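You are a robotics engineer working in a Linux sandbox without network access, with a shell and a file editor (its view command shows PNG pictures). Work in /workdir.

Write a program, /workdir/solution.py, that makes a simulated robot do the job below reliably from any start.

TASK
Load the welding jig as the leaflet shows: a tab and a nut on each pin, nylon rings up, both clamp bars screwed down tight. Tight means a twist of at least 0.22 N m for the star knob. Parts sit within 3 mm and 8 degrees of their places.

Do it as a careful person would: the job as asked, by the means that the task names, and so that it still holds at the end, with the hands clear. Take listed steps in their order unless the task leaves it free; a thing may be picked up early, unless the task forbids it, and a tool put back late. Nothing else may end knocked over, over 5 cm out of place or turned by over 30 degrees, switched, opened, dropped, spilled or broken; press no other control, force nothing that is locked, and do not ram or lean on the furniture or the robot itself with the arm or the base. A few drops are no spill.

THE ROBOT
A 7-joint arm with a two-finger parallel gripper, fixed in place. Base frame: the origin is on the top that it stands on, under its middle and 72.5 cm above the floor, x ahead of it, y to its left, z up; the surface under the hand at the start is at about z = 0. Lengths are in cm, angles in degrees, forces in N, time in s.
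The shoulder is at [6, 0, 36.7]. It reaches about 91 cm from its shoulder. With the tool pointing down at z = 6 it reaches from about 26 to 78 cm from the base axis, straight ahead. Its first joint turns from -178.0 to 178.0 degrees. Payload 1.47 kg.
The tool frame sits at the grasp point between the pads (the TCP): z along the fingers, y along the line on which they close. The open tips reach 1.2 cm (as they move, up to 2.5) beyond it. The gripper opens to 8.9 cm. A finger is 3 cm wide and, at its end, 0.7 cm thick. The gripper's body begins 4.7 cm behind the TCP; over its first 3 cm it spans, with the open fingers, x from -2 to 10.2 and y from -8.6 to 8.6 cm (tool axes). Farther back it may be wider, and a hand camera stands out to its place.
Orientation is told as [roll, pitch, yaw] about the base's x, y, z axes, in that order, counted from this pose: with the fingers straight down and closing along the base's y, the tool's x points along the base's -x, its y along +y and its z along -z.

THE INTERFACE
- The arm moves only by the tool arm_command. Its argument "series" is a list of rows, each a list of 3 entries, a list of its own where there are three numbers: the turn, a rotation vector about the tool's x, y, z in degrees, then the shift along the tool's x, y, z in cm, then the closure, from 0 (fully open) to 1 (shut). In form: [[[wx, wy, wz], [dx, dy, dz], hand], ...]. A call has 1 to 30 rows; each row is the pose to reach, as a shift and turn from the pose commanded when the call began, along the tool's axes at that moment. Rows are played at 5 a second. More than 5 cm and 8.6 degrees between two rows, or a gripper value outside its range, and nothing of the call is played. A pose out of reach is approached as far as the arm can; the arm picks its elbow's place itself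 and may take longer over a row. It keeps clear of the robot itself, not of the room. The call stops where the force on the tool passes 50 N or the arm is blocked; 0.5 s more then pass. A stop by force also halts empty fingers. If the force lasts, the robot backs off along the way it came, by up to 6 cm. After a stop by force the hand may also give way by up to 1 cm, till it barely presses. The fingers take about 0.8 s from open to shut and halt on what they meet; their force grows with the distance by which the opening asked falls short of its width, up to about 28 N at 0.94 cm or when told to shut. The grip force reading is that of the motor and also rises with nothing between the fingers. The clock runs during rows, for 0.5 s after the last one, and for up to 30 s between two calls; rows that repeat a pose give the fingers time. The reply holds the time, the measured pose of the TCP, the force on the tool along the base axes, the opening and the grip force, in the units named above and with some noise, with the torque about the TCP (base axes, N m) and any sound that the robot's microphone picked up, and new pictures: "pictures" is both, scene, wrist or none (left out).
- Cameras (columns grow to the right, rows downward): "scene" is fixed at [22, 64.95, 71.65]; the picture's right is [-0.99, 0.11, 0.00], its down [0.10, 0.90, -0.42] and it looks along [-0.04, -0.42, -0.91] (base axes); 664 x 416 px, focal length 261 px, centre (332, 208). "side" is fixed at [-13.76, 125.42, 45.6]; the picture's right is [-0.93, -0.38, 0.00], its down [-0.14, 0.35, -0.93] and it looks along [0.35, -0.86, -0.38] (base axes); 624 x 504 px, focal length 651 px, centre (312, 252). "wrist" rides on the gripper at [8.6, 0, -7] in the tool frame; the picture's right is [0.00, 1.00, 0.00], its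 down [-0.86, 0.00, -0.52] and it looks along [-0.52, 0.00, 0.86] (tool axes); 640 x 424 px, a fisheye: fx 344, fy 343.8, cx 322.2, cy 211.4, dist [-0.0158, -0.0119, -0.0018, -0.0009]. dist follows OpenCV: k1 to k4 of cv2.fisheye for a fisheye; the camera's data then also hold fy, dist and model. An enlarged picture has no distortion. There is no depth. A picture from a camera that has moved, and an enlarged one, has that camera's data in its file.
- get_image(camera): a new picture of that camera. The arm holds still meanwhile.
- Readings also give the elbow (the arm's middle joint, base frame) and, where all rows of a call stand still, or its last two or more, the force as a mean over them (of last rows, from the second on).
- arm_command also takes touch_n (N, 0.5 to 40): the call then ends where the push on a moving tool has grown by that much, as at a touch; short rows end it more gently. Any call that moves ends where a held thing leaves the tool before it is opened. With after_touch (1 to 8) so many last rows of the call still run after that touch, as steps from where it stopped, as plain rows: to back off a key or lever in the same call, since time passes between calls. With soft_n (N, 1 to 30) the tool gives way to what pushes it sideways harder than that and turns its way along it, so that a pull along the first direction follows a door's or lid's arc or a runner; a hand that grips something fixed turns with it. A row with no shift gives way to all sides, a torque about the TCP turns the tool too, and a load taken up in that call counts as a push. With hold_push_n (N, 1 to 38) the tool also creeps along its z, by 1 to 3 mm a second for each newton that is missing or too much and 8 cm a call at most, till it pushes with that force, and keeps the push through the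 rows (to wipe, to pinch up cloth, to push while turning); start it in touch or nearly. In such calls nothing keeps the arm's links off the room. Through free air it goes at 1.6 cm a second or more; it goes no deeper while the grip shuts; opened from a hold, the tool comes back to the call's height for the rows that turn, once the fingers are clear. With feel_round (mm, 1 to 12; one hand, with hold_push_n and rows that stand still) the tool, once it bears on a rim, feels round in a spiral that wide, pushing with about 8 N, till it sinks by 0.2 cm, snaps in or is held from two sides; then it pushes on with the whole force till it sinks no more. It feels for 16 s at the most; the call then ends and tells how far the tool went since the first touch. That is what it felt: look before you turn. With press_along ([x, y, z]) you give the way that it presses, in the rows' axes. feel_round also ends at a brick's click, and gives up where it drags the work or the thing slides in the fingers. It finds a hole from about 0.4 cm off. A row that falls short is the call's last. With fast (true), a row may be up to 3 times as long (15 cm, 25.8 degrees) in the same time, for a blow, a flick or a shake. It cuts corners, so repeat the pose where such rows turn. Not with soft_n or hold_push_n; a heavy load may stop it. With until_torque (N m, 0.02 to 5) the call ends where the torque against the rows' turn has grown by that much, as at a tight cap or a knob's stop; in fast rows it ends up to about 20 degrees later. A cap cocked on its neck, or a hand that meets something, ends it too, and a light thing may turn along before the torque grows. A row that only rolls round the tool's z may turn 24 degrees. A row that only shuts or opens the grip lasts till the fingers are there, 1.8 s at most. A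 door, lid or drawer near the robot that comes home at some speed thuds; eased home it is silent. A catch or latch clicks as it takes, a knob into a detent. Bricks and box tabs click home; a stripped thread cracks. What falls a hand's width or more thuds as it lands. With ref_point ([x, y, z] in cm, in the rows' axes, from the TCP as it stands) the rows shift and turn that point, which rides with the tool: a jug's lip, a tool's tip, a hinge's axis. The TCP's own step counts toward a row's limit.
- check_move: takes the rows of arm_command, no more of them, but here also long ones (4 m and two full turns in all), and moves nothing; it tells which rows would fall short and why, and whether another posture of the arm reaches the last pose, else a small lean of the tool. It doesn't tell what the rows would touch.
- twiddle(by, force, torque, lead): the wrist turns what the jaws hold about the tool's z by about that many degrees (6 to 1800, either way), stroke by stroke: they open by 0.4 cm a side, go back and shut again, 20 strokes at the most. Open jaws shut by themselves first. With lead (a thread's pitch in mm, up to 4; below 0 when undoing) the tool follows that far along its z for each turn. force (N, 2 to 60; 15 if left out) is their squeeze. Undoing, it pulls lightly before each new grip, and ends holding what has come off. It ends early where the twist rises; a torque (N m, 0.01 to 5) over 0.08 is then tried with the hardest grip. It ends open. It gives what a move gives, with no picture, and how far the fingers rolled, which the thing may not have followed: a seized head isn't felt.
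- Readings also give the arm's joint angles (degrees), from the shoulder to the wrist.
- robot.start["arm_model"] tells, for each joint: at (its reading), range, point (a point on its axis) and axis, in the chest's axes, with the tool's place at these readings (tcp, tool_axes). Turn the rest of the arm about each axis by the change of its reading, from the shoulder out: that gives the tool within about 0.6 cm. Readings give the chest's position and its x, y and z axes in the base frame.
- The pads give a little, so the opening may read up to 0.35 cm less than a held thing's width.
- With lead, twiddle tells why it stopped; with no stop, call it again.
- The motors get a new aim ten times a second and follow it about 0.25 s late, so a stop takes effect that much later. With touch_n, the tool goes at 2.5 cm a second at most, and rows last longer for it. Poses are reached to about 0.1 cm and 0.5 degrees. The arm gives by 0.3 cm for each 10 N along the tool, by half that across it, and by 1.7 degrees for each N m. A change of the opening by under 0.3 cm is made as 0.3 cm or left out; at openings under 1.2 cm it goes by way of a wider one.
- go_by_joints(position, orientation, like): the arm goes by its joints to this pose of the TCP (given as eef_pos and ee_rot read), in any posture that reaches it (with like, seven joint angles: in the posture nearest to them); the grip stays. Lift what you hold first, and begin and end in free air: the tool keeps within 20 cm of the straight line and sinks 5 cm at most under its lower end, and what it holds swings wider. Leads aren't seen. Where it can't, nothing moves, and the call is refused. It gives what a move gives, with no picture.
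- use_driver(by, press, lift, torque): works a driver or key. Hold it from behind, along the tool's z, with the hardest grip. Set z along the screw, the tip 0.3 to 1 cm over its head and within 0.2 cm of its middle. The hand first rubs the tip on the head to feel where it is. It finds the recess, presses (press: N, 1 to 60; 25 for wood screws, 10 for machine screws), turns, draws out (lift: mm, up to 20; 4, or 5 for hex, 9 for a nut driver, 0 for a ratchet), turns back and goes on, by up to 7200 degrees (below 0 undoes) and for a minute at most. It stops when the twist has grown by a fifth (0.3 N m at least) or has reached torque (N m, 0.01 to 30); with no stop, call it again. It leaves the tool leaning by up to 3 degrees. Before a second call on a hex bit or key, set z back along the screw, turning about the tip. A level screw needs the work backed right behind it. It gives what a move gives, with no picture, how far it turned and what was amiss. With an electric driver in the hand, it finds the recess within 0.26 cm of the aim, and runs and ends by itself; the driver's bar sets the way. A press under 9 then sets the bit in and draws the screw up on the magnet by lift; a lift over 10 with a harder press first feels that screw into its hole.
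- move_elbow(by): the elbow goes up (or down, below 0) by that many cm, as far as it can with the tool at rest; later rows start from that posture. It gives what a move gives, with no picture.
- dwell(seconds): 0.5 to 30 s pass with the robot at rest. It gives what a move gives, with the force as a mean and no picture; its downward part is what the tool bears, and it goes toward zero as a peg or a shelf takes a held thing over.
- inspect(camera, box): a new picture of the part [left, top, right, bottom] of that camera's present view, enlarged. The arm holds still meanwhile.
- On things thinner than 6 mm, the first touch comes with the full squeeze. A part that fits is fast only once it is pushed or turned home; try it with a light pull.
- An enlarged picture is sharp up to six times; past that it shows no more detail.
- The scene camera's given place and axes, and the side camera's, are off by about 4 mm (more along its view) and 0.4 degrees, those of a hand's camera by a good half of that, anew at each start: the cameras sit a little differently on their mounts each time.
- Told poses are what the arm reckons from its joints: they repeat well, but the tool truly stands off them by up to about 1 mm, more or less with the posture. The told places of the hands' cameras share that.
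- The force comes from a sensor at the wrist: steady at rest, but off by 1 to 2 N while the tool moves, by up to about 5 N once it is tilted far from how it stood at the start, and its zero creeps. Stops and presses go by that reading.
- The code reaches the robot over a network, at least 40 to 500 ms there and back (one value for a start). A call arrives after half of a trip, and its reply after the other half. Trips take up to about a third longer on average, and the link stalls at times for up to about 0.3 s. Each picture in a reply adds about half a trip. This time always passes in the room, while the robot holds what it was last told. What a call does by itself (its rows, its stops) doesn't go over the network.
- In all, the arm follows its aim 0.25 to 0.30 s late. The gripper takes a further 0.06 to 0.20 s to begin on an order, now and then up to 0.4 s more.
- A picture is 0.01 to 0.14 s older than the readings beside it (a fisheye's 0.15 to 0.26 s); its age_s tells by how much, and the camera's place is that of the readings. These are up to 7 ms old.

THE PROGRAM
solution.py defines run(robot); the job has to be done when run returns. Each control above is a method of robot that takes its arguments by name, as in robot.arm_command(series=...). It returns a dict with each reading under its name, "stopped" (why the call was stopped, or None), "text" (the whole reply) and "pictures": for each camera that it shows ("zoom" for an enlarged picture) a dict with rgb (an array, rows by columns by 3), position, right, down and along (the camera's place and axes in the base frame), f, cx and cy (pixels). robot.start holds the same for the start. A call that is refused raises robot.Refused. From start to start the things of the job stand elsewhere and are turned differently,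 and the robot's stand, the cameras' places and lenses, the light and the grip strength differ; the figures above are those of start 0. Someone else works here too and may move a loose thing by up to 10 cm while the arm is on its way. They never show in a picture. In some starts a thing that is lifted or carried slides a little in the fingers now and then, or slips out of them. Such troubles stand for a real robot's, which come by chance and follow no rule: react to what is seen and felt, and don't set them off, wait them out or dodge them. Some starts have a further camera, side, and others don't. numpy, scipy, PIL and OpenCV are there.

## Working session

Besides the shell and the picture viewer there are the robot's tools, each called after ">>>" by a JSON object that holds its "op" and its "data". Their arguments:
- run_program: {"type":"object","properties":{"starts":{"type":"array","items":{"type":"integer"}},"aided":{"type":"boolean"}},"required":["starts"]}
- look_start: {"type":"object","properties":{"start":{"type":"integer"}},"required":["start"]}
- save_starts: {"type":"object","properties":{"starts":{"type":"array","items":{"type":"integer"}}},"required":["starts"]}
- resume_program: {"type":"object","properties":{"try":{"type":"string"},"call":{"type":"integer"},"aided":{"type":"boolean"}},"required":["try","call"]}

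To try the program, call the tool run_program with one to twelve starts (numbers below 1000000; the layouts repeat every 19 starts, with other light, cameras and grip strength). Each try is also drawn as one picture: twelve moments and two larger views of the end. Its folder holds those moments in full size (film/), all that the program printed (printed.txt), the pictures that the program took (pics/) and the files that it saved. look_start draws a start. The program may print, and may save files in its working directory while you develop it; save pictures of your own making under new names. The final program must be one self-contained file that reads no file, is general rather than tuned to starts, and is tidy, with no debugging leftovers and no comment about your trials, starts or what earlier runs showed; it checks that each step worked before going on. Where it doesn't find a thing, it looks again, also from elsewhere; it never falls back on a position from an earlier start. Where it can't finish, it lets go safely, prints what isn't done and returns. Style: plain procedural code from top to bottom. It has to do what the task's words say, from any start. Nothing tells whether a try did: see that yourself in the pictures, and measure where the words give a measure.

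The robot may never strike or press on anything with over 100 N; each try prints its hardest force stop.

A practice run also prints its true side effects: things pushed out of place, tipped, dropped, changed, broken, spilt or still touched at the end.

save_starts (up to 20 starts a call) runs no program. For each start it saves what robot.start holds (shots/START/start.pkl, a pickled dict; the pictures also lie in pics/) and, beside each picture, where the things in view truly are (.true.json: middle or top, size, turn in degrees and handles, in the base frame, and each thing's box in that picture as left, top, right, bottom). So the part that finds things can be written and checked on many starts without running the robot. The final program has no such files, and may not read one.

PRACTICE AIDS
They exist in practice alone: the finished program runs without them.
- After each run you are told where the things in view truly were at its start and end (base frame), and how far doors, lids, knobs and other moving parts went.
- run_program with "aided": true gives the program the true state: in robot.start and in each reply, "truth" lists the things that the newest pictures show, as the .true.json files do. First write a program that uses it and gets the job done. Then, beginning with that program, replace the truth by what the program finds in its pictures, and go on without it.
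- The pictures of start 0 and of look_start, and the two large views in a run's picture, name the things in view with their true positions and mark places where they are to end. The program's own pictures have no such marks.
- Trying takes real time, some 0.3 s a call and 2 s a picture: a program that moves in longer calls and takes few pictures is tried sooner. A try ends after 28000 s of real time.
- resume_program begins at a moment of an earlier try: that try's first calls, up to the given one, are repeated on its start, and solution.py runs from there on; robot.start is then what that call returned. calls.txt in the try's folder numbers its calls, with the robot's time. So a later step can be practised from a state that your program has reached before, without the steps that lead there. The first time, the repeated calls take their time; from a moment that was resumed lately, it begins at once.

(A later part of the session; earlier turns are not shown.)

>>> {"op": "run_program", "data": {"starts": [87,88,92,86,94,77,91,89,84,95], "aided": false}}

```text
start 87: the program ran to its end; ended at 961 s after 418 calls; force stops 0; side effects: none; picture: runs/035_start87/film.png
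truly, at the start (base frame, cm): strap tab middle [74.9, -29.2, 2.3], turned -90.0 degrees; nylon insert nut middle [1.1, -26.4, 0.6], turned 94.0 degrees; strap tab middle [74.5, -38.3, 2.3], turned -95.0 degrees; nylon insert nut middle [17.2, -17.0, 0.6], turned -99.0 degrees; strap tab middle [66.9, -28.9, 2.3], turned -93.0 degrees; nylon insert nut middle [37.7, -5.0, 0.6], turned 152.0 degrees; strap tab middle [66.5, -38.1, 2.3], turned -89.0 degrees; nylon insert nut middle [4.6, -24.0, 0.6], turned 179.0 degrees; clamp bar middle [27.7, -28.2, 0.7], turned -12.0 degrees; clamp bar middle [6.4, -34.6, 0.7], turned 105.0 degrees; star knob middle [-9.1, -14.8, 1.4], turned -180.0 degrees; star knob middle [11.6, -17.4, 1.4], turned 49.0 degrees
truly, at the end (base frame, cm): strap tab middle [34.5, -19.5, 3.1], turned -89.0 degrees; nylon insert nut middle [26.5, -19.6, 4.0], turned 120.0 degrees; strap tab middle [26.5, -19.5, 3.1], turned -90.0 degrees; nylon insert nut middle [43.5, -19.5, 4.0], turned -60.0 degrees; strap tab middle [51.5, -19.6, 3.1], turned -90.0 degrees; nylon insert nut middle [51.6, -19.5, 4.0], turned 121.0 degrees; strap tab middle [43.5, -19.5, 3.1], turned -90.0 degrees; nylon insert nut middle [34.5, -19.6, 4.0], turned -119.0 degrees; clamp bar middle [47.5, -21.5, 4.1], turned 0.0 degrees; clamp bar middle [30.6, -21.5, 4.1], turned -180.0 degrees; star knob middle [30.5, -21.6, 6.1], turned -159.0 degrees; star knob middle [47.5, -21.6, 6.1], turned 50.0 degrees; leaflet middle [38.8, -46.4, 13.3], turned 172.0 degrees
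The jig is loaded and both knobs are tight.

start 88: the program ran to its end; ended at 884 s after 386 calls; force stops 0; side effects: none; picture: runs/035_start88/film.png
truly, at the start (base frame, cm): strap tab middle [65.0, 46.2, 2.3], turned -27.0 degrees; nylon insert nut middle [35.2, 20.4, 0.6], turned -33.0 degrees; strap tab middle [73.1, 41.8, 2.3], turned -32.0 degrees; nylon insert nut middle [36.7, -15.4, 0.6], turned 14.0 degrees; strap tab middle [61.2, 39.2, 2.3], turned -30.0 degrees; nylon insert nut middle [40.6, -17.5, 0.6], turned -82.0 degrees; strap tab middle [69.2, 34.8, 2.3], turned -26.0 degrees; nylon insert nut middle [32.4, 6.8, 0.6], turned 123.0 degrees; clamp bar middle [18.8, -5.8, 0.7], turned -82.0 degrees; clamp bar middle [26.9, 1.1, 0.7], turned 136.0 degrees; star knob middle [58.8, 11.8, 1.4], turned 36.0 degrees; star knob middle [35.7, 0.0, 1.4], turned 175.0 degrees; leaflet middle [70.3, 1.7, 13.3], turned -141.0 degrees; carton of torch cups middle [42.8, -32.9, 4.5], turned -139.0 degrees
truly, at the end (base frame, cm): strap tab middle [45.2, 17.7, 3.1], turned -45.0 degrees; nylon insert nut middle [57.3, 29.7, 4.0], turned -16.0 degrees; strap tab middle [39.6, 12.0, 3.1], turned -45.0 degrees; nylon insert nut middle [45.3, 17.7, 4.0], turned 44.0 degrees; strap tab middle [57.3, 29.7, 3.1], turned -45.0 degrees; nylon insert nut middle [39.6, 12.1, 4.0], turned -15.0 degrees; strap tab middle [51.6, 24.1, 3.1], turned -45.0 degrees; nylon insert nut middle [51.6, 24.0, 4.0], turned 164.0 degrees; clamp bar middle [43.9, 13.4, 4.1], turned -135.0 degrees; clamp bar middle [55.9, 25.5, 4.1], turned -135.0 degrees; star knob middle [55.9, 25.4, 6.1], turned 19.0 degrees; star knob middle [43.9, 13.4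, 6.1], turned 161.0 degrees; leaflet middle [70.3, 1.7, 13.3], turned -141.0 degrees; parts board middle [67.1, 40.5, 1.0], turned -119.0 degrees
The jig is loaded and both knobs are tight.

start 92: the program ran to its end; ended at 1011 s after 435 calls; force stops 0; side effects: none; picture: runs/035_start92/film.png
truly, at the start (base frame, cm): strap tab middle [72.5, 47.4, 2.3], turned -70.0 degrees; nylon insert nut middle [48.8, 31.9, 0.6], turned -147.0 degrees; strap tab middle [75.3, 38.6, 2.3], turned -75.0 degrees; nylon insert nut middle [55.7, 3.2, 0.6], turned 180.0 degrees; strap tab middle [64.9, 45.0, 2.3], turned -73.0 degrees; nylon insert nut middle [29.8, 9.5, 0.6], turned -159.0 degrees; strap tab middle [67.7, 36.2, 2.3], turned -69.0 degrees; nylon insert nut middle [43.8, -2.9, 0.6], turned 72.0 degrees; clamp bar middle [36.4, 28.9, 0.7], turned 10.0 degrees; clamp bar middle [39.5, -20.9, 0.7], turned 34.0 degrees; star knob middle [23.9, 0.6, 1.4], turned 173.0 degrees; star knob middle [45.2, -12.0, 1.4], turned -26.0 degrees; leaflet middle [74.5, -1.1, 13.3], turned -145.0 degrees; carton of torch cups middle [46.3, -36.4, 4.5], turned -139.0 degrees
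truly, at the end (base frame, cm): strap tab middle [43.1, 8.5, 3.1], turned -45.0 degrees; nylon insert nut middle [60.9, 26.2, 4.0], turned -135.0 degrees; strap tab middle [48.8, 14.2, 3.1], turned -45.0 degrees; nylon insert nut middle [55.2, 20.6, 4.0], turned -134.0 degrees; strap tab middle [55.2, 20.5, 3.1], turned 135.0 degrees; nylon insert nut middle [43.2, 8.5, 4.0], turned 165.0 degrees; strap tab middle [60.8, 26.2, 3.1], turned -46.0 degrees; nylon insert nut middle [48.8, 14.2, 4.0], turned 106.0 degrees; clamp bar middle [59.4, 21.9, 4.1], turned 45.0 degrees; clamp bar middle [47.4, 9.8, 4.1], turned 45.0 degrees; star knob middle [47.4, 9.9, 6.1], turned 115.0 degrees; star knob middle [59.4, 21.9, 6.1], turned -4.0 degrees; leaflet middle [74.5, -1.1, 13.3], turned -145.0 degrees; parts board middle [70.1, 41.8, 1.0], turned -162.0 degrees
The jig is loaded and both knobs are tight.

start 86: the program ran to its end; ended at 1258 s after 498 calls; force stops 0; side effects: none; picture: runs/035_start86/film.png
truly, at the start (base frame, cm): strap tab middle [21.9, 54.2, 2.3], turned -26.0 degrees; nylon insert nut middle [35.4, 11.0, 0.6], turned 120.0 degrees; strap tab middle [30.0, 49.8, 2.3], turned -31.0 degrees; nylon insert nut middle [15.4, -19.0, 0.6], turned 137.0 degrees; strap tab middle [18.1, 47.1, 2.3], turned -29.0 degrees; nylon insert nut middle [39.3, 10.3, 0.6], turned 178.0 degrees; strap tab middle [26.2, 42.8, 2.3], turned -25.0 degrees; nylon insert nut middle [33.8, 17.2, 0.6], turned -163.0 degrees; clamp bar middle [28.2, -32.5, 0.7], turned 82.0 degrees; clamp bar middle [38.5, -3.0, 0.7], turned -91.0 degrees; star knob middle [32.2, -17.2, 1.4], turned 178.0 degrees; star knob middle [40.9, -14.5, 1.4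], turned -148.0 degrees; leaflet middle [55.0, 15.2, 13.3], turned -83.0 degrees; carton of torch cups middle [58.5, -28.0, 4.5], turned -94.0 degrees
truly, at the end (base frame, cm): strap tab middle [24.5, 1.4, 3.1], turned 0.0 degrees; nylon insert nut middle [24.5, 9.5, 4.0], turned 30.0 degrees; strap tab middle [24.6, 9.5, 3.1], turned 0.0 degrees; nylon insert nut middle [24.5, 1.5, 4.0], turned -150.0 degrees; strap tab middle [24.5, 18.5, 3.1], turned 0.0 degrees; nylon insert nut middle [24.5, 18.5, 4.0], turned -149.0 degrees; strap tab middle [24.5, 26.5, 3.1], turned 0.0 degrees; nylon insert nut middle [24.6, 26.5, 4.0], turned -150.0 degrees; clamp bar middle [26.5, 5.4, 4.1], turned 90.0 degrees; clamp bar middle [26.5, 22.5, 4.1], turned -90.0 degrees; star knob middle [26.6, 5.5, 6.1], turned -152.0 degrees; star knob middle [26.6, 22.5, 6.1], turned -100.0 degrees; leaflet middle [55.0, 15.2, 13.3], turned -83.0 degrees
The jig is loaded and both knobs are tight.

start 94: the program ran to its end; ended at 1144 s after 476 calls; force stops 0; side effects: none; picture: runs/035_start94/film.png
truly, at the start (base frame, cm): strap tab middle [63.5, 52.7, 2.3], turned -59.0 degrees; nylon insert nut middle [30.6, 18.0, 0.6], turned 57.0 degrees; strap tab middle [68.0, 44.7, 2.3], turned -64.0 degrees; nylon insert nut middle [27.1, 2.5, 0.6], turned 79.0 degrees; strap tab middle [56.5, 48.9, 2.3], turned -62.0 degrees; nylon insert nut middle [37.2, -2.5, 0.6], turned 169.0 degrees; strap tab middle [61.0, 40.8, 2.3], turned -58.0 degrees; nylon insert nut middle [15.7, -6.6, 0.6], turned 35.0 degrees; clamp bar middle [28.4, -7.4, 0.7], turned -111.0 degrees; clamp bar middle [28.1, -22.7, 0.7], turned 75.0 degrees; star knob middle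 [19.7, -1.1, 1.4], turned 89.0 degrees; star knob middle [42.5, -15.6, 1.4], turned -13.0 degrees; leaflet middle [63.8, 2.2, 13.3], turned -143.0 degrees
truly, at the end (base frame, cm): strap tab middle [41.7, 14.2, 3.1], turned -45.0 degrees; nylon insert nut middle [53.8, 26.2, 4.0], turned -14.0 degrees; strap tab middle [36.1, 8.6, 3.1], turned -45.0 degrees; nylon insert nut middle [41.8, 14.1, 4.0], turned 105.0 degrees; strap tab middle [48.1, 20.6, 3.1], turned -45.0 degrees; nylon insert nut middle [48.1, 20.5, 4.0], turned -135.0 degrees; strap tab middle [53.7, 26.2, 3.1], turned -45.0 degrees; nylon insert nut middle [36.1, 8.5, 4.0], turned 104.0 degrees; clamp bar middle [52.4, 21.9, 4.1], turned -135.0 degrees; clamp bar middle [40.3, 9.9, 4.1], turned -135.0 degrees; star knob middle [52.4, 21.9, 6.1], turned 97.0 degrees; star knob middle [40.3, 9.9, 6.1], turned 16.0 degrees; leaflet middle [63.8, 2.2, 13.3], turned -143.0 degrees
The jig is loaded and both knobs are tight.

start 77: the program ran to its end; ended at 878 s after 412 calls; force stops 0; side effects: none; picture: runs/035_start77/film.png
truly, at the start (base frame, cm): strap tab middle [71.5, 41.2, 2.3], turned -63.0 degrees; nylon insert nut middle [52.9, 5.1, 0.6], turned -45.0 degrees; strap tab middle [75.4, 32.8, 2.3], turned -68.0 degrees; nylon insert nut middle [47.9, -4.4, 0.6], turned 10.0 degrees; strap tab middle [64.3, 37.7, 2.3], turned -66.0 degrees; nylon insert nut middle [50.7, 29.3, 0.6], turned 46.0 degrees; strap tab middle [68.2, 29.4, 2.3], turned -62.0 degrees; nylon insert nut middle [21.0, -24.0, 0.6], turned 40.0 degrees; clamp bar middle [60.9, 5.0, 0.7], turned -116.0 degrees; clamp bar middle [31.5, -4.8, 0.7], turned 16.0 degrees; star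 knob middle [19.7, -13.0, 1.4], turned 29.0 degrees; star knob middle [38.5, -19.5, 1.4], turned 173.0 degrees
truly, at the end (base frame, cm): strap tab middle [39.6, 5.0, 3.1], turned -45.0 degrees; nylon insert nut middle [51.6, 16.9, 4.0], turned -15.0 degrees; strap tab middle [45.2, 10.6, 3.1], turned -45.0 degrees; nylon insert nut middle [45.2, 10.6, 4.0], turned 46.0 degrees; strap tab middle [51.6, 17.0, 3.1], turned -45.0 degrees; nylon insert nut middle [57.3, 22.6, 4.0], turned 43.0 degrees; strap tab middle [57.3, 22.7, 3.1], turned -45.0 degrees; nylon insert nut middle [39.6, 5.0, 4.0], turned 105.0 degrees; clamp bar middle [56.0, 18.4, 4.1], turned -135.0 degrees; clamp bar middle [43.8, 6.3, 4.1], turned 45.0 degrees; star knob middle [43.9, 6.3, 6.1], turned -3.0 degrees; star knob middle [55.9, 18.3, 6.1], turned -161.0 degrees; leaflet middle [69.4, -9.2, 13.3], turned -136.0 degrees; parts board middle [69.8, 35.3, 1.0], turned -155.0 degrees
The jig is loaded and both knobs are tight.

start 91: the program ran to its end; ended at 870 s after 366 calls; force stops 0; side effects: none; picture: runs/035_start91/film.png
truly, at the start (base frame, cm): strap tab middle [13.5, 78.0, 2.3], turned -33.0 degrees; nylon insert nut middle [29.0, 13.9, 0.6], turned -160.0 degrees; strap tab middle [21.0, 72.6, 2.3], turned -38.0 degrees; nylon insert nut middle [35.9, 16.1, 0.6], turned 112.0 degrees; strap tab middle [8.8, 71.4, 2.3], turned -36.0 degrees; nylon insert nut middle [39.7, 44.7, 0.6], turned 142.0 degrees; strap tab middle [16.3, 66.1, 2.3], turned -32.0 degrees; nylon insert nut middle [33.7, 23.0, 0.6], turned 52.0 degrees; clamp bar middle [4.9, 35.6, 0.7], turned -149.0 degrees; clamp bar middle [38.8, 0.9, 0.7], turned -4.0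 degrees; star knob middle [31.8, 7.3, 1.4], turned -143.0 degrees; star knob middle [19.6, 4.6, 1.4], turned 51.0 degrees; leaflet middle [53.2, 38.8, 13.3], turned -89.0 degrees
truly, at the end (base frame, cm): strap tab middle [24.5, 26.5, 3.1], turned 0.0 degrees; nylon insert nut middle [24.6, 34.5, 4.0], turned -150.0 degrees; strap tab middle [24.5, 43.5, 3.1], turned 0.0 degrees; nylon insert nut middle [24.5, 26.5, 4.0], turned 149.0 degrees; strap tab middle [24.5, 34.5, 3.1], turned -180.0 degrees; nylon insert nut middle [24.5, 51.6, 4.0], turned 151.0 degrees; strap tab middle [24.5, 51.5, 3.1], turned 0.0 degrees; nylon insert nut middle [24.5, 43.5, 4.0], turned 91.0 degrees; clamp bar middle [26.6, 47.6, 4.1], turned -90.0 degrees; clamp bar middle [26.6, 30.4, 4.1], turned 90.0 degrees; star knob middle [26.6, 47.5, 6.1], turned -136.0 degrees; star knob middle [26.6, 30.5, 6.1], turned 59.0 degrees; leaflet middle [53.2, 38.8, 13.3], turned -89.0 degrees
The jig is loaded and both knobs are tight.

start 89: the program ran to its end; ended at 866 s after 385 calls; force stops 0; side effects: none; picture: runs/035_start89/film.png
truly, at the start (base frame, cm): strap tab middle [59.7, 47.5, 2.3], turned -22.0 degrees; nylon insert nut middle [38.3, -5.4, 0.6], turned -43.0 degrees; strap tab middle [68.2, 43.8, 2.3], turned -27.0 degrees; nylon insert nut middle [38.6, 23.4, 0.6], turned -47.0 degrees; strap tab middle [56.5, 40.1, 2.3], turned -25.0 degrees; nylon insert nut middle [44.6, -5.0, 0.6], turned 153.0 degrees; strap tab middle [65.0, 36.4, 2.3], turned -21.0 degrees; nylon insert nut middle [17.7, -21.5, 0.6], turned 41.0 degrees; clamp bar middle [21.2, -1.3, 0.7], turned -159.0 degrees; clamp bar middle [56.3, 6.2, 0.7], turned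 -133.0 degrees; star knob middle [31.8, -5.3, 1.4], turned 129.0 degrees; star knob middle [34.6, -23.7, 1.4], turned 146.0 degrees; leaflet middle [67.3, -5.4, 13.3], turned -137.0 degrees
truly, at the end (base frame, cm): strap tab middle [45.3, 10.6, 3.1], turned -45.0 degrees; nylon insert nut middle [45.3, 10.6, 4.0], turned -14.0 degrees; strap tab middle [39.5, 5.0, 3.1], turned -45.0 degrees; nylon insert nut middle [57.3, 22.6, 4.0], turned -75.0 degrees; strap tab middle [51.6, 17.0, 3.1], turned -44.0 degrees; nylon insert nut middle [51.7, 17.0, 4.0], turned 165.0 degrees; strap tab middle [57.3, 22.6, 3.1], turned -45.0 degrees; nylon insert nut middle [39.7, 5.0, 4.0], turned 105.0 degrees; clamp bar middle [43.9, 6.3, 4.1], turned -135.0 degrees; clamp bar middle [55.9, 18.4, 4.1], turned -135.0 degrees; star knob middle [55.9, 18.4, 6.1], turned 117.0 degrees; star knob middle [43.9, 6.3, 6.1], turned 133.0 degrees; leaflet middle [67.3, -5.4, 13.3], turned -137.0 degrees; parts board middle [62.4, 41.9, 1.0], turned -114.0 degrees
The jig is loaded and both knobs are tight.

start 84: the program ran to its end; ended at 887 s after 423 calls; force stops 0; side effects: none; picture: runs/035_start84/film.png
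truly, at the start (base frame, cm): strap tab middle [18.8, 17.8, 2.3], turned 33.0 degrees; nylon insert nut middle [41.5, -21.4, 0.6], turned -166.0 degrees; strap tab middle [26.7, 22.4, 2.3], turned 28.0 degrees; nylon insert nut middle [13.9, -59.0, 0.6], turned -98.0 degrees; strap tab middle [22.9, 10.9, 2.3], turned 30.0 degrees; nylon insert nut middle [13.7, -23.7, 0.6], turned -106.0 degrees; strap tab middle [30.8, 15.5, 2.3], turned 34.0 degrees; nylon insert nut middle [16.8, -18.8, 0.6], turned 48.0 degrees; clamp bar middle [28.0, -49.6, 0.7], turned -173.0 degrees; clamp bar middle [31.3, -42.6, 0.7], turned 3.0 degrees; star knob middle [15.3, -53.7, 1.4], turned -113.0 degrees; star knob middle [10.3, -37.2, 1.4], turned -146.0 degrees; leaflet middle [55.9, -16.4, 13.3], turned -87.0 degrees
truly, at the end (base frame, cm): strap tab middle [24.5, -20.5, 3.1], turned 180.0 degrees; nylon insert nut middle [24.5, -20.5, 4.0], turned -150.0 degrees; strap tab middle [24.5, -28.5, 3.1], turned 0.0 degrees; nylon insert nut middle [24.5, -28.6, 4.0], turned -91.0 degrees; strap tab middle [24.5, -3.5, 3.1], turned 0.0 degrees; nylon insert nut middle [24.5, -11.5, 4.0], turned -30.0 degrees; strap tab middle [24.5, -11.5, 3.1], turned 0.0 degrees; nylon insert nut middle [24.5, -3.5, 4.0], turned 30.0 degrees; clamp bar middle [26.6, -24.5, 4.1], turned 90.0 degrees; clamp bar middle [26.6, -7.5, 4.1], turned 90.0 degrees; star knob middle [26.5, -24.5, 6.1], turned -121.0 degrees; star knob middle [26.5, -7.5, 6.1], turned 138.0 degrees; leaflet middle [55.9, -16.4, 13.3], turned -87.0 degrees
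The jig is loaded and both knobs are tight.

start 95: the program ran to its end; ended at 1066 s after 434 calls; force stops 0; side effects: none; picture: runs/035_start95/film.png
truly, at the start (base frame, cm): strap tab middle [12.2, 75.1, 2.3], turned 17.0 degrees; nylon insert nut middle [22.5, -3.3, 0.6], turned -80.0 degrees; strap tab middle [21.1, 77.5, 2.3], turned 12.0 degrees; nylon insert nut middle [31.1, 9.6, 0.6], turned 166.0 degrees; strap tab middle [14.3, 67.4, 2.3], turned 14.0 degrees; nylon insert nut middle [34.2, 49.8, 0.6], turned 24.0 degrees; strap tab middle [23.2, 69.8, 2.3], turned 18.0 degrees; nylon insert nut middle [11.3, 29.7, 0.6], turned -108.0 degrees; clamp bar middle [11.3, 47.1, 0.7], turned -163.0 degrees; clamp bar middle [19.8, 18.7, 0.7], turned 160.0 degrees; star knob middle [31.4, 18.2, 1.4], turned 40.0 degrees; star knob middle [34.5, 30.6, 1.4], turned -124.0 degrees; parts board middle [17.7, 72.5, 1.0], turned -75.0 degrees; leaflet middle [52.3, 40.9, 13.3], turned -101.0 degrees
truly, at the end (base frame, cm): strap tab middle [24.6, 39.5, 3.1], turned 180.0 degrees; nylon insert nut middle [24.6, 31.5, 4.0], turned -29.0 degrees; strap tab middle [24.6, 31.5, 3.1], turned 0.0 degrees; nylon insert nut middle [24.5, 39.5, 4.0], turned -150.0 degrees; strap tab middle [24.5, 48.5, 3.1], turned 0.0 degrees; nylon insert nut middle [24.5, 56.4, 4.0], turned 30.0 degrees; strap tab middle [24.5, 56.5, 3.1], turned -180.0 degrees; nylon insert nut middle [24.5, 48.5, 4.0], turned -91.0 degrees; clamp bar middle [26.5, 52.6, 4.1], turned -90.0 degrees; clamp bar middle [26.6, 35.6, 4.1], turned -90.0 degrees; star knob middle [26.6, 35.5, 6.1], turned 43.0 degrees; star knob middle [26.6, 52.5, 6.1], turned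 -136.0 degrees; leaflet middle [52.3, 40.9, 13.3], turned -101.0 degrees; parts board middle [17.7, 72.5, 1.0], turned -75.0 degrees
The jig is loaded and both knobs are tight.
```

```bash
cd /workdir; cmp solution.py tmp/final_035.py && echo same; cat > dev/searches.py <<'E'
import glob,re,sys,os,cv2,numpy as np
rows=[]
for d in sorted(glob.glob(f'runs/{sys.argv[1]}_*')):
    C=[l.split() for l in open(d+'/calls.txt')]
    seq=''.join({'arm_command':'a','inspect':'i','check_move':'c','go_by_joints':'g','get_image':'p','twiddle':'t'}.get(c[3],'?') for c in C)
    hits=[m.start() for m in re.finditer(r'(?:c+a+(?:g+c+a+)?i){3,}',seq) if m.start()>30]
    print(d[5:],[(C[h][0],C[h][1]) for h in hits],'twiddles',seq.count('t'))
    pics=sorted(glob.glob(d+'/pics/*_zoom.png'),key=lambda f:int(os.path.basename(f).split('_')[0]))
    for h in hits:
        k=seq[:h].count('i'); ims=[]
        for f in pics[max(0,k-4):k+4]:
            im=cv2.resize(cv2.imread(f),(200,200),interpolation=cv2.INTER_AREA); cv2.putText(im,d[14:]+' '+os.path.basename(f)[:-9],(4,16),0,0.55,(0,255,255),2); ims.append(im)
        rows.append(np.hstack(ims+[ims[0]*0]*(8-len(ims))))
if rows: cv2.imwrite('tmp/strip.png',np.vstack(rows[:10]))
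E
python3 dev/searches.py 035
```

```text
same
035_start77 [('326', '658.4')] twiddles 8
035_start84 [] twiddles 8
035_start86 [('194', '360.6'), ('335', '652.9'), ('375', '745.8')] twiddles 8
035_start87 [] twiddles 8
035_start88 [] twiddles 8
035_start89 [] twiddles 8
035_start91 [] twiddles 8
035_start92 [('332', '765.8')] twiddles 8
035_start94 [('130', '252.8'), ('353', '637.2')] twiddles 8
035_start95 [] twiddles 8
```

View /workdir/tmp/strip.png

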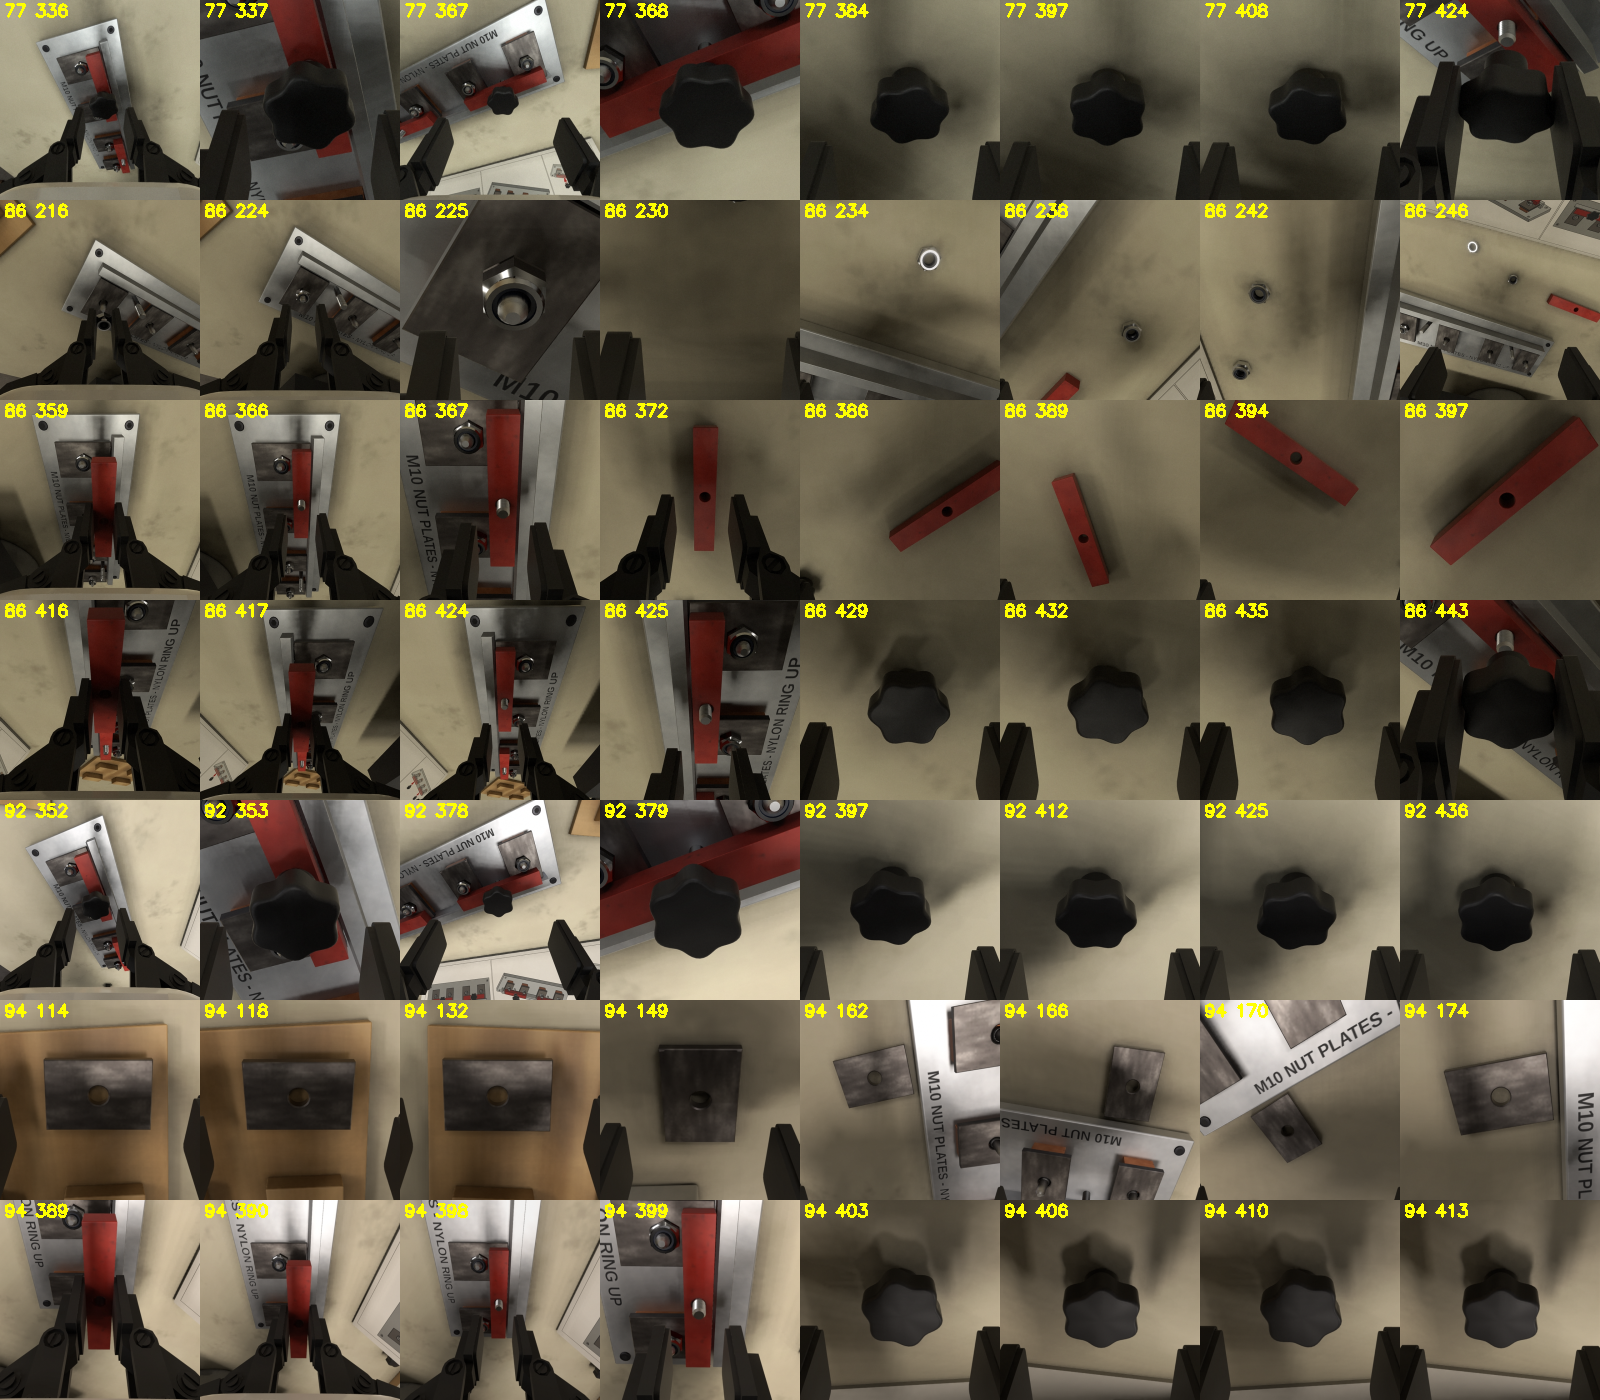

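>>> {"op": "run_program", "data": {"starts": [78,79,80,81,82,83,85,90,93,107], "aided": false}}

```text
start 78: the program ran to its end; ended at 955 s after 401 calls; force stops 0; side effects: none; picture: runs/036_start78/film.png
truly, at the start (base frame, cm): strap tab middle [62.8, 30.8, 2.3], turned -53.0 degrees; nylon insert nut middle [36.7, -13.8, 0.6], turned -37.0 degrees; strap tab middle [68.0, 23.2, 2.3], turned -58.0 degrees; nylon insert nut middle [32.3, 11.5, 0.6], turned -91.0 degrees; strap tab middle [56.2, 26.2, 2.3], turned -56.0 degrees; nylon insert nut middle [21.9, 7.5, 0.6], turned -112.0 degrees; strap tab middle [61.4, 18.7, 2.3], turned -52.0 degrees; nylon insert nut middle [23.5, -31.1, 0.6], turned -162.0 degrees; clamp bar middle [27.5, -16.7, 0.7], turned -128.0 degrees; clamp bar middle [31.7, -29.0, 0.7], turned -28.0 degrees; star knob middle [15.1, -23.6, 1.4], turned -158.0 degrees; star knob middle [18.7, -0.9, 1.4], turned 49.0 degrees; parts board middle [62.1, 24.7, 1.0], turned -145.0 degrees
truly, at the end (base frame, cm): strap tab middle [32.6, -2.1, 3.1], turned -45.0 degrees; nylon insert nut middle [38.2, 3.5, 4.0], turned -14.0 degrees; strap tab middle [38.2, 3.5, 3.1], turned -45.0 degrees; nylon insert nut middle [50.2, 15.5, 4.0], turned -78.0 degrees; strap tab middle [44.6, 9.9, 3.1], turned -45.0 degrees; nylon insert nut middle [44.6, 9.9, 4.0], turned -135.0 degrees; strap tab middle [50.2, 15.5, 3.1], turned -45.0 degrees; nylon insert nut middle [32.5, -2.1, 4.0], turned -133.0 degrees; clamp bar middle [48.9, 11.3, 4.1], turned 45.0 degrees; clamp bar middle [36.8, -0.7, 4.1], turned 45.0 degrees; star knob middle [36.8, -0.7, 6.1], turned -162.0 degrees; star knob middle [48.8, 11.3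, 6.1], turned 35.0 degrees; leaflet middle [59.0, -15.2, 13.3], turned -129.0 degrees; parts board middle [62.1, 24.7, 1.0], turned -145.0 degrees
The jig is loaded and both knobs are tight.

start 79: the program ran to its end; ended at 865 s after 380 calls; force stops 0; side effects: none; picture: runs/036_start79/film.png
truly, at the start (base frame, cm): strap tab middle [65.7, 43.7, 2.3], turned -75.0 degrees; nylon insert nut middle [49.3, 10.5, 0.6], turned 47.0 degrees; strap tab middle [67.8, 34.7, 2.3], turned -80.0 degrees; nylon insert nut middle [39.2, 24.7, 0.6], turned 1.0 degrees; strap tab middle [57.9, 41.8, 2.3], turned -78.0 degrees; nylon insert nut middle [22.4, 4.5, 0.6], turned -21.0 degrees; strap tab middle [60.0, 32.9, 2.3], turned -74.0 degrees; nylon insert nut middle [37.8, -10.2, 0.6], turned -134.0 degrees; clamp bar middle [17.6, -5.4, 0.7], turned -107.0 degrees; clamp bar middle [28.5, -8.7, 0.7], turned -132.0 degrees; star knob middle [24.5, -24.3, 1.4], turned 111.0 degrees; star knob middle [31.6, -15.0, 1.4], turned 75.0 degrees; leaflet middle [63.7, -4.9, 13.3], turned -135.0 degrees; carton of torch cups middle [35.7, -39.9, 4.5], turned -139.0 degrees
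truly, at the end (base frame, cm): strap tab middle [32.6, 4.9, 3.1], turned 135.0 degrees; nylon insert nut middle [32.6, 4.9, 4.0], turned 45.0 degrees; strap tab middle [38.2, 10.7, 3.1], turned -45.0 degrees; nylon insert nut middle [50.2, 22.7, 4.0], turned -15.0 degrees; strap tab middle [44.5, 17.0, 3.1], turned -45.0 degrees; nylon insert nut middle [44.6, 17.0, 4.0], turned -15.0 degrees; strap tab middle [50.2, 22.7, 3.1], turned -45.0 degrees; nylon insert nut middle [38.2, 10.6, 4.0], turned -133.0 degrees; clamp bar middle [36.9, 6.3, 4.1], turned -135.0 degrees; clamp bar middle [48.9, 18.4, 4.1], turned -135.0 degrees; star knob middle [36.8, 6.3, 6.1], turned 68.0 degrees; star knob middle [48.8, 18.4, 6.1], turned 27.0 degrees; leaflet middle [63.7, -4.9, 13.3], turned -135.0 degrees
The jig is loaded and both knobs are tight.

start 80: the program ran to its end; ended at 845 s after 368 calls; force stops 0; side effects: none; picture: runs/036_start80/film.png
truly, at the start (base frame, cm): strap tab middle [71.5, -24.8, 2.3], turned -102.0 degrees; nylon insert nut middle [14.4, -36.4, 0.6], turned 50.0 degrees; strap tab middle [69.4, -33.8, 2.3], turned -107.0 degrees; nylon insert nut middle [3.4, -15.6, 0.6], turned 129.0 degrees; strap tab middle [63.7, -23.0, 2.3], turned -105.0 degrees; nylon insert nut middle [22.5, -16.9, 0.6], turned -117.0 degrees; strap tab middle [61.6, -31.9, 2.3], turned -101.0 degrees; nylon insert nut middle [27.7, -14.0, 0.6], turned 45.0 degrees; clamp bar middle [7.1, -31.4, 0.7], turned -11.0 degrees; clamp bar middle [0.8, -38.2, 0.7], turned -17.0 degrees; star knob middle [-1.9, -23.3, 1.4], turned -165.0 degrees; star knob middle [-13.4, -33.1, 1.4], turned -112.0 degrees; parts board middle [66.5,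 -28.4, 1.0], turned 166.0 degrees; leaflet middle [31.8, -52.5, 13.3], turned -171.0 degrees
truly, at the end (base frame, cm): strap tab middle [21.5, -24.5, 3.1], turned -90.0 degrees; nylon insert nut middle [29.4, -24.5, 4.0], turned 59.0 degrees; strap tab middle [29.5, -24.5, 3.1], turned -90.0 degrees; nylon insert nut middle [21.5, -24.6, 4.0], turned 180.0 degrees; strap tab middle [38.5, -24.6, 3.1], turned -90.0 degrees; nylon insert nut middle [38.5, -24.6, 4.0], turned -120.0 degrees; strap tab middle [46.5, -24.5, 3.1], turned -90.0 degrees; nylon insert nut middle [46.5, -24.6, 4.0], turned 60.0 degrees; clamp bar middle [42.6, -26.6, 4.1], turned 0.0 degrees; clamp bar middle [25.5, -26.5, 4.1], turned 0.0 degrees; star knob middle [42.5, -26.6, 6.1], turned -134.0 degrees; star knob middle [25.5, -26.6, 6.1], turned -113.0 degrees; leaflet middle [31.8, -52.5, 13.3], turned -171.0 degrees
The jig is loaded and both knobs are tight.

start 81: the program ran to its end; ended at 1035 s after 399 calls; force stops 0; side effects: none; picture: runs/036_start81/film.png
truly, at the start (base frame, cm): strap tab middle [20.5, -4.8, 2.3], turned 24.0 degrees; nylon insert nut middle [13.0, -25.8, 0.6], turned -93.0 degrees; strap tab middle [29.0, -1.3, 2.3], turned 19.0 degrees; nylon insert nut middle [14.0, -68.0, 0.6], turned 144.0 degrees; strap tab middle [23.5, -12.2, 2.3], turned 21.0 degrees; nylon insert nut middle [36.0, -40.0, 0.6], turned 0.0 degrees; strap tab middle [32.0, -8.7, 2.3], turned 25.0 degrees; nylon insert nut middle [32.7, -59.1, 0.6], turned 48.0 degrees; clamp bar middle [9.8, -40.5, 0.7], turned 14.0 degrees; clamp bar middle [35.5, -74.2, 0.7], turned 0.0 degrees; star knob middle [33.1, -52.8, 1.4], turned 18.0 degrees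; star knob middle [27.1, -63.6, 1.4], turned -15.0 degrees; leaflet middle [53.3, -33.3, 13.3], turned -77.0 degrees; parts board middle [26.3, -6.8, 1.0], turned -68.0 degrees
truly, at the end (base frame, cm): strap tab middle [24.5, -40.5, 3.1], turned 0.0 degrees; nylon insert nut middle [24.5, -23.5, 4.0], turned -31.0 degrees; strap tab middle [24.5, -48.5, 3.1], turned 180.0 degrees; nylon insert nut middle [24.5, -48.5, 4.0], turned 149.0 degrees; strap tab middle [24.5, -23.5, 3.1], turned 180.0 degrees; nylon insert nut middle [24.5, -31.5, 4.0], turned -31.0 degrees; strap tab middle [24.5, -31.5, 3.1], turned 0.0 degrees; nylon insert nut middle [24.5, -40.5, 4.0], turned 29.0 degrees; clamp bar middle [26.5, -27.5, 4.1], turned 90.0 degrees; clamp bar middle [26.6, -44.6, 4.1], turned 90.0 degrees; star knob middle [26.6, -27.5, 6.1], turned -42.0 degrees; star knob middle [26.6, -44.5, 6.1], turned -60.0 degrees; leaflet middle [53.3, -33.3, 13.3], turned -77.0 degrees; parts board middle [26.3, -6.8, 1.0], turned -68.0 degrees
The jig is loaded and both knobs are tight.

start 82: the program ran to its end; ended at 1512 s after 514 calls; force stops 0; side effects: none; picture: runs/036_start82/film.png
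truly, at the start (base frame, cm): strap tab middle [68.9, 30.2, 2.3], turned -31.0 degrees; nylon insert nut middle [47.9, 1.2, 0.6], turned -23.0 degrees; strap tab middle [76.6, 25.2, 2.3], turned -36.0 degrees; nylon insert nut middle [35.4, 15.0, 0.6], turned -170.0 degrees; strap tab middle [64.5, 23.6, 2.3], turned -34.0 degrees; nylon insert nut middle [51.5, -2.7, 0.6], turned 66.0 degrees; strap tab middle [72.2, 18.5, 2.3], turned -30.0 degrees; nylon insert nut middle [23.8, -10.0, 0.6], turned 115.0 degrees; clamp bar middle [18.6, -21.4, 0.7], turned 43.0 degrees; clamp bar middle [33.8, -18.6, 0.7], turned -152.0 degrees; star knob middle [27.0, -28.1, 1.4], turned -43.0 degrees; star knob middle [39.0, -7.1, 1.4], turned 37.0 degrees; leaflet middle [61.2, -14.0, 13.3], turned -141.0 degrees
truly, at the end (base frame, cm): strap tab middle [38.2, 3.5, 3.1], turned -45.0 degrees; nylon insert nut middle [50.2, 15.5, 4.0], turned -14.0 degrees; strap tab middle [32.5, -2.1, 3.1], turned -45.0 degrees; nylon insert nut middle [32.5, -2.1, 4.0], turned 46.0 degrees; strap tab middle [50.2, 15.6, 3.1], turned -45.0 degrees; nylon insert nut middle [44.6, 9.9, 4.0], turned 105.0 degrees; strap tab middle [44.5, 9.9, 3.1], turned -49.0 degrees; nylon insert nut middle [38.1, 3.5, 4.0], turned 165.0 degrees; clamp bar middle [36.8, -0.8, 4.1], turned 45.0 degrees; clamp bar middle [48.8, 11.4, 4.1], turned -135.0 degrees; star knob middle [36.8, -0.7, 6.1], turned -70.0 degrees; star knob middle [48.8, 11.3, 6.1], turned 37.0 degrees; leaflet middle [61.2, -14.0, 13.3], turned -141.0 degrees
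The jig is loaded and both knobs are tight.

start 83: the program ran to its end; ended at 838 s after 390 calls; force stops 0; side effects: none; picture: runs/036_start83/film.png
truly, at the start (base frame, cm): strap tab middle [54.8, 24.0, 2.3], turned -47.0 degrees; nylon insert nut middle [21.0, -26.5, 0.6], turned -84.0 degrees; strap tab middle [60.8, 17.1, 2.3], turned -52.0 degrees; nylon insert nut middle [30.9, -33.1, 0.6], turned 178.0 degrees; strap tab middle [48.7, 18.8, 2.3], turned -50.0 degrees; nylon insert nut middle [27.7, 5.4, 0.6], turned 121.0 degrees; strap tab middle [54.7, 11.9, 2.3], turned -46.0 degrees; nylon insert nut middle [20.0, -16.2, 0.6], turned 34.0 degrees; clamp bar middle [45.0, -11.0, 0.7], turned -126.0 degrees; clamp bar middle [13.4, -26.7, 0.7], turned 141.0 degrees; star knob middle [8.3, -39.0, 1.4], turned -115.0 degrees; star knob middle [31.2, -18.7, 1.4], turned 157.0 degrees; leaflet middle [57.9, -18.8, 13.3], turned -140.0 degrees; carton of torch cups middle [28.6, -54.1, 4.5], turned -139.0 degrees
truly, at the end (base frame, cm): strap tab middle [25.5, -9.2, 3.1], turned -45.0 degrees; nylon insert nut middle [31.2, -3.5, 4.0], turned -75.0 degrees; strap tab middle [31.1, -3.6, 3.1], turned -45.0 degrees; nylon insert nut middle [25.5, -9.2, 4.0], turned -136.0 degrees; strap tab middle [43.1, 8.5, 3.1], turned -45.0 degrees; nylon insert nut middle [43.2, 8.5, 4.0], turned 105.0 degrees; strap tab middle [37.4, 2.8, 3.1], turned -45.0 degrees; nylon insert nut middle [37.5, 2.8, 4.0], turned 105.0 degrees; clamp bar middle [41.7, 4.3, 4.1], turned -135.0 degrees; clamp bar middle [29.6, -7.8, 4.1], turned -135.0 degrees; star knob middle [29.7, -7.8, 6.1], turned -150.0 degrees; star knob middle [41.8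, 4.2, 6.1], turned 109.0 degrees; leaflet middle [57.9, -18.8, 13.3], turned -140.0 degrees; parts board middle [54.7, 17.9, 1.0], turned -139.0 degrees
The jig is loaded and both knobs are tight.

start 85: the program ran to its end; ended at 1035 s after 435 calls; force stops 0; side effects: none; picture: runs/036_start85/film.png
truly, at the start (base frame, cm): strap tab middle [25.3, 68.5, 2.3], turned 0.0 degrees; nylon insert nut middle [32.3, 14.5, 0.6], turned -2.0 degrees; strap tab middle [34.5, 68.2, 2.3], turned -5.0 degrees; nylon insert nut middle [39.5, 22.3, 0.6], turned 46.0 degrees; strap tab middle [24.9, 60.5, 2.3], turned -3.0 degrees; nylon insert nut middle [11.4, 37.4, 0.6], turned -36.0 degrees; strap tab middle [34.1, 60.2, 2.3], turned 1.0 degrees; nylon insert nut middle [34.3, 27.2, 0.6], turned -41.0 degrees; clamp bar middle [21.8, 0.1, 0.7], turned -110.0 degrees; clamp bar middle [34.1, 4.6, 0.7], turned 103.0 degrees; star knob middle [45.1, 0.3, 1.4], turned -37.0 degrees; star knob middle [39.2, 35.1, 1.4], turned 132.0 degrees; leaflet middle [55.3, 33.4, 13.3], turned -84.0 degrees
truly, at the end (base frame, cm): strap tab middle [24.5, 29.5, 3.1], turned 0.0 degrees; nylon insert nut middle [24.6, 21.5, 4.0], turned 30.0 degrees; strap tab middle [24.5, 21.5, 3.1], turned 0.0 degrees; nylon insert nut middle [24.5, 29.5, 4.0], turned 150.0 degrees; strap tab middle [24.5, 46.5, 3.1], turned 0.0 degrees; nylon insert nut middle [24.5, 46.5, 4.0], turned -31.0 degrees; strap tab middle [24.5, 38.5, 3.1], turned 0.0 degrees; nylon insert nut middle [24.5, 38.5, 4.0], turned -31.0 degrees; clamp bar middle [26.6, 25.5, 4.1], turned 90.0 degrees; clamp bar middle [26.5, 42.6, 4.1], turned 90.0 degrees; star knob middle [26.6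, 25.5, 6.1], turned -142.0 degrees; star knob middle [26.6, 42.5, 6.1], turned 122.0 degrees; leaflet middle [55.3, 33.4, 13.3], turned -84.0 degrees; parts board middle [29.7, 64.4, 1.0], turned -92.0 degrees
The jig is loaded and both knobs are tight.

start 90: the program ran to its end; ended at 1010 s after 408 calls; force stops 0; side effects: none; picture: runs/036_start90/film.png
truly, at the start (base frame, cm): strap tab middle [5.4, 23.8, 2.3], turned 89.0 degrees; nylon insert nut middle [71.6, 19.0, 0.6], turned -4.0 degrees; strap tab middle [5.9, 33.0, 2.3], turned 84.0 degrees; nylon insert nut middle [29.6, 13.9, 0.6], turned 108.0 degrees; strap tab middle [13.4, 23.4, 2.3], turned 86.0 degrees; nylon insert nut middle [41.5, 35.7, 0.6], turned -39.0 degrees; strap tab middle [13.9, 32.6, 2.3], turned 90.0 degrees; nylon insert nut middle [80.3, 28.1, 0.6], turned -38.0 degrees; clamp bar middle [60.7, 30.9, 0.7], turned 4.0 degrees; clamp bar middle [74.5, 11.9, 0.7], turned -148.0 degrees; star knob middle [47.8, 35.9, 1.4], turned -19.0 degrees; star knob middle [54.2, 36.2, 1.4], turned 49.0 degrees; parts board middle [9.6, 28.2, 1.0], turned -3.0 degrees; carton of flap discs middle [-6.0, 58.5, 6.0], turned 3.0 degrees; leaflet middle [36.4, 54.8, 13.3], turned -9.0 degrees
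truly, at the end (base frame, cm): strap tab middle [40.5, 24.5, 3.1], turned -90.0 degrees; nylon insert nut middle [40.5, 24.5, 4.0], turned -1.0 degrees; strap tab middle [48.5, 24.5, 3.1], turned 90.0 degrees; nylon insert nut middle [23.5, 24.5, 4.0], turned 119.0 degrees; strap tab middle [23.5, 24.5, 3.1], turned -90.0 degrees; nylon insert nut middle [31.5, 24.5, 4.0], turned 0.0 degrees; strap tab middle [31.5, 24.5, 3.1], turned 90.0 degrees; nylon insert nut middle [48.5, 24.5, 4.0], turned 0.0 degrees; clamp bar middle [27.6, 26.6, 4.1], turned 0.0 degrees; clamp bar middle [44.6, 26.6, 4.1], turned 180.0 degrees; star knob middle [27.5, 26.6, 6.1], turned -73.0 degrees; star knob middle [44.5, 26.6, 6.1], turned -6.0 degrees; leaflet middle [36.4, 54.8, 13.3], turned -9.0 degrees; parts board middle [9.6, 28.2, 1.0], turned -3.0 degrees
The jig is loaded and both knobs are tight.

start 93: the program ran to its end; ended at 946 s after 362 calls; force stops 0; side effects: none; picture: runs/036_start93/film.png
truly, at the start (base frame, cm): strap tab middle [75.8, -12.1, 2.3], turned -81.0 degrees; nylon insert nut middle [13.2, -27.6, 0.6], turned -171.0 degrees; strap tab middle [76.9, -21.2, 2.3], turned -86.0 degrees; nylon insert nut middle [7.6, -19.4, 0.6], turned -15.0 degrees; strap tab middle [67.8, -13.0, 2.3], turned -84.0 degrees; nylon insert nut middle [6.1, -36.5, 0.6], turned 89.0 degrees; strap tab middle [69.0, -22.2, 2.3], turned -80.0 degrees; nylon insert nut middle [52.2, -29.3, 0.6], turned 84.0 degrees; clamp bar middle [29.7, -29.7, 0.7], turned -178.0 degrees; clamp bar middle [16.4, -37.2, 0.7], turned 134.0 degrees; star knob middle [38.7, -7.5, 1.4], turned -114.0 degrees; star knob middle [17.3, -19.7, 1.4], turned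 34.0 degrees; parts board middle [72.4, -17.1, 1.0], turned -173.0 degrees; leaflet middle [44.4, -45.2, 13.3], turned 178.0 degrees
truly, at the end (base frame, cm): strap tab middle [39.5, -19.6, 3.1], turned -90.0 degrees; nylon insert nut middle [48.5, -19.5, 4.0], turned -119.0 degrees; strap tab middle [31.5, -19.5, 3.1], turned -90.0 degrees; nylon insert nut middle [39.4, -19.5, 4.0], turned 61.0 degrees; strap tab middle [48.5, -19.5, 3.1], turned -90.0 degrees; nylon insert nut middle [31.5, -19.5, 4.0], turned 121.0 degrees; strap tab middle [56.5, -19.5, 3.1], turned -90.0 degrees; nylon insert nut middle [56.5, -19.5, 4.0], turned 121.0 degrees; clamp bar middle [52.6, -21.6, 4.1], turned 180.0 degrees; clamp bar middle [35.4, -21.6, 4.1], turned -180.0 degrees; star knob middle [52.5, -21.6, 6.1], turned -150.0 degrees; star knob middle [35.5, -21.6, 6.1], turned 35.0 degrees; leaflet middle [44.4, -45.2, 13.3], turned 178.0 degrees; parts board middle [72.4, -17.1, 1.0], turned -173.0 degrees
The jig is loaded and both knobs are tight.

start 107: the program ran to its end; ended at 885 s after 387 calls; force stops 0; side effects: none; picture: runs/036_start107/film.png
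truly, at the start (base frame, cm): strap tab middle [65.0, 46.2, 2.3], turned -27.0 degrees; nylon insert nut middle [35.2, 20.4, 0.6], turned -33.0 degrees; strap tab middle [73.1, 41.8, 2.3], turned -32.0 degrees; nylon insert nut middle [36.7, -15.4, 0.6], turned 14.0 degrees; strap tab middle [61.2, 39.2, 2.3], turned -30.0 degrees; nylon insert nut middle [40.6, -17.5, 0.6], turned -82.0 degrees; strap tab middle [69.2, 34.8, 2.3], turned -26.0 degrees; nylon insert nut middle [32.4, 6.8, 0.6], turned 123.0 degrees; clamp bar middle [18.8, -5.8, 0.7], turned -82.0 degrees; clamp bar middle [26.9, 1.1, 0.7], turned 136.0 degrees; star knob middle [58.8, 11.8, 1.4], turned 36.0 degrees; star knob middle [35.7, 0.0, 1.4], turned 175.0 degrees; leaflet middle [70.3, 1.7, 13.3], turned -141.0 degrees; carton of torch cups middle [42.8, -32.9, 4.5], turned -139.0 degrees
truly, at the end (base frame, cm): strap tab middle [45.2, 17.7, 3.1], turned -45.0 degrees; nylon insert nut middle [57.3, 29.7, 4.0], turned -17.0 degrees; strap tab middle [39.6, 12.0, 3.1], turned -45.0 degrees; nylon insert nut middle [45.3, 17.7, 4.0], turned 44.0 degrees; strap tab middle [57.3, 29.7, 3.1], turned -45.0 degrees; nylon insert nut middle [39.6, 12.1, 4.0], turned -14.0 degrees; strap tab middle [51.6, 24.0, 3.1], turned -45.0 degrees; nylon insert nut middle [51.7, 24.1, 4.0], turned 164.0 degrees; clamp bar middle [43.8, 13.4, 4.1], turned -135.0 degrees; clamp bar middle [55.9, 25.4, 4.1], turned -135.0 degrees; star knob middle [55.9, 25.4, 6.1], turned 17.0 degrees; star knob middle [43.9, 13.4, 6.1], turned 156.0 degrees; leaflet middle [70.3, 1.7, 13.3], turned -141.0 degrees; parts board middle [67.1, 40.5, 1.0], turned -119.0 degrees
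The jig is loaded and both knobs are tight.
```

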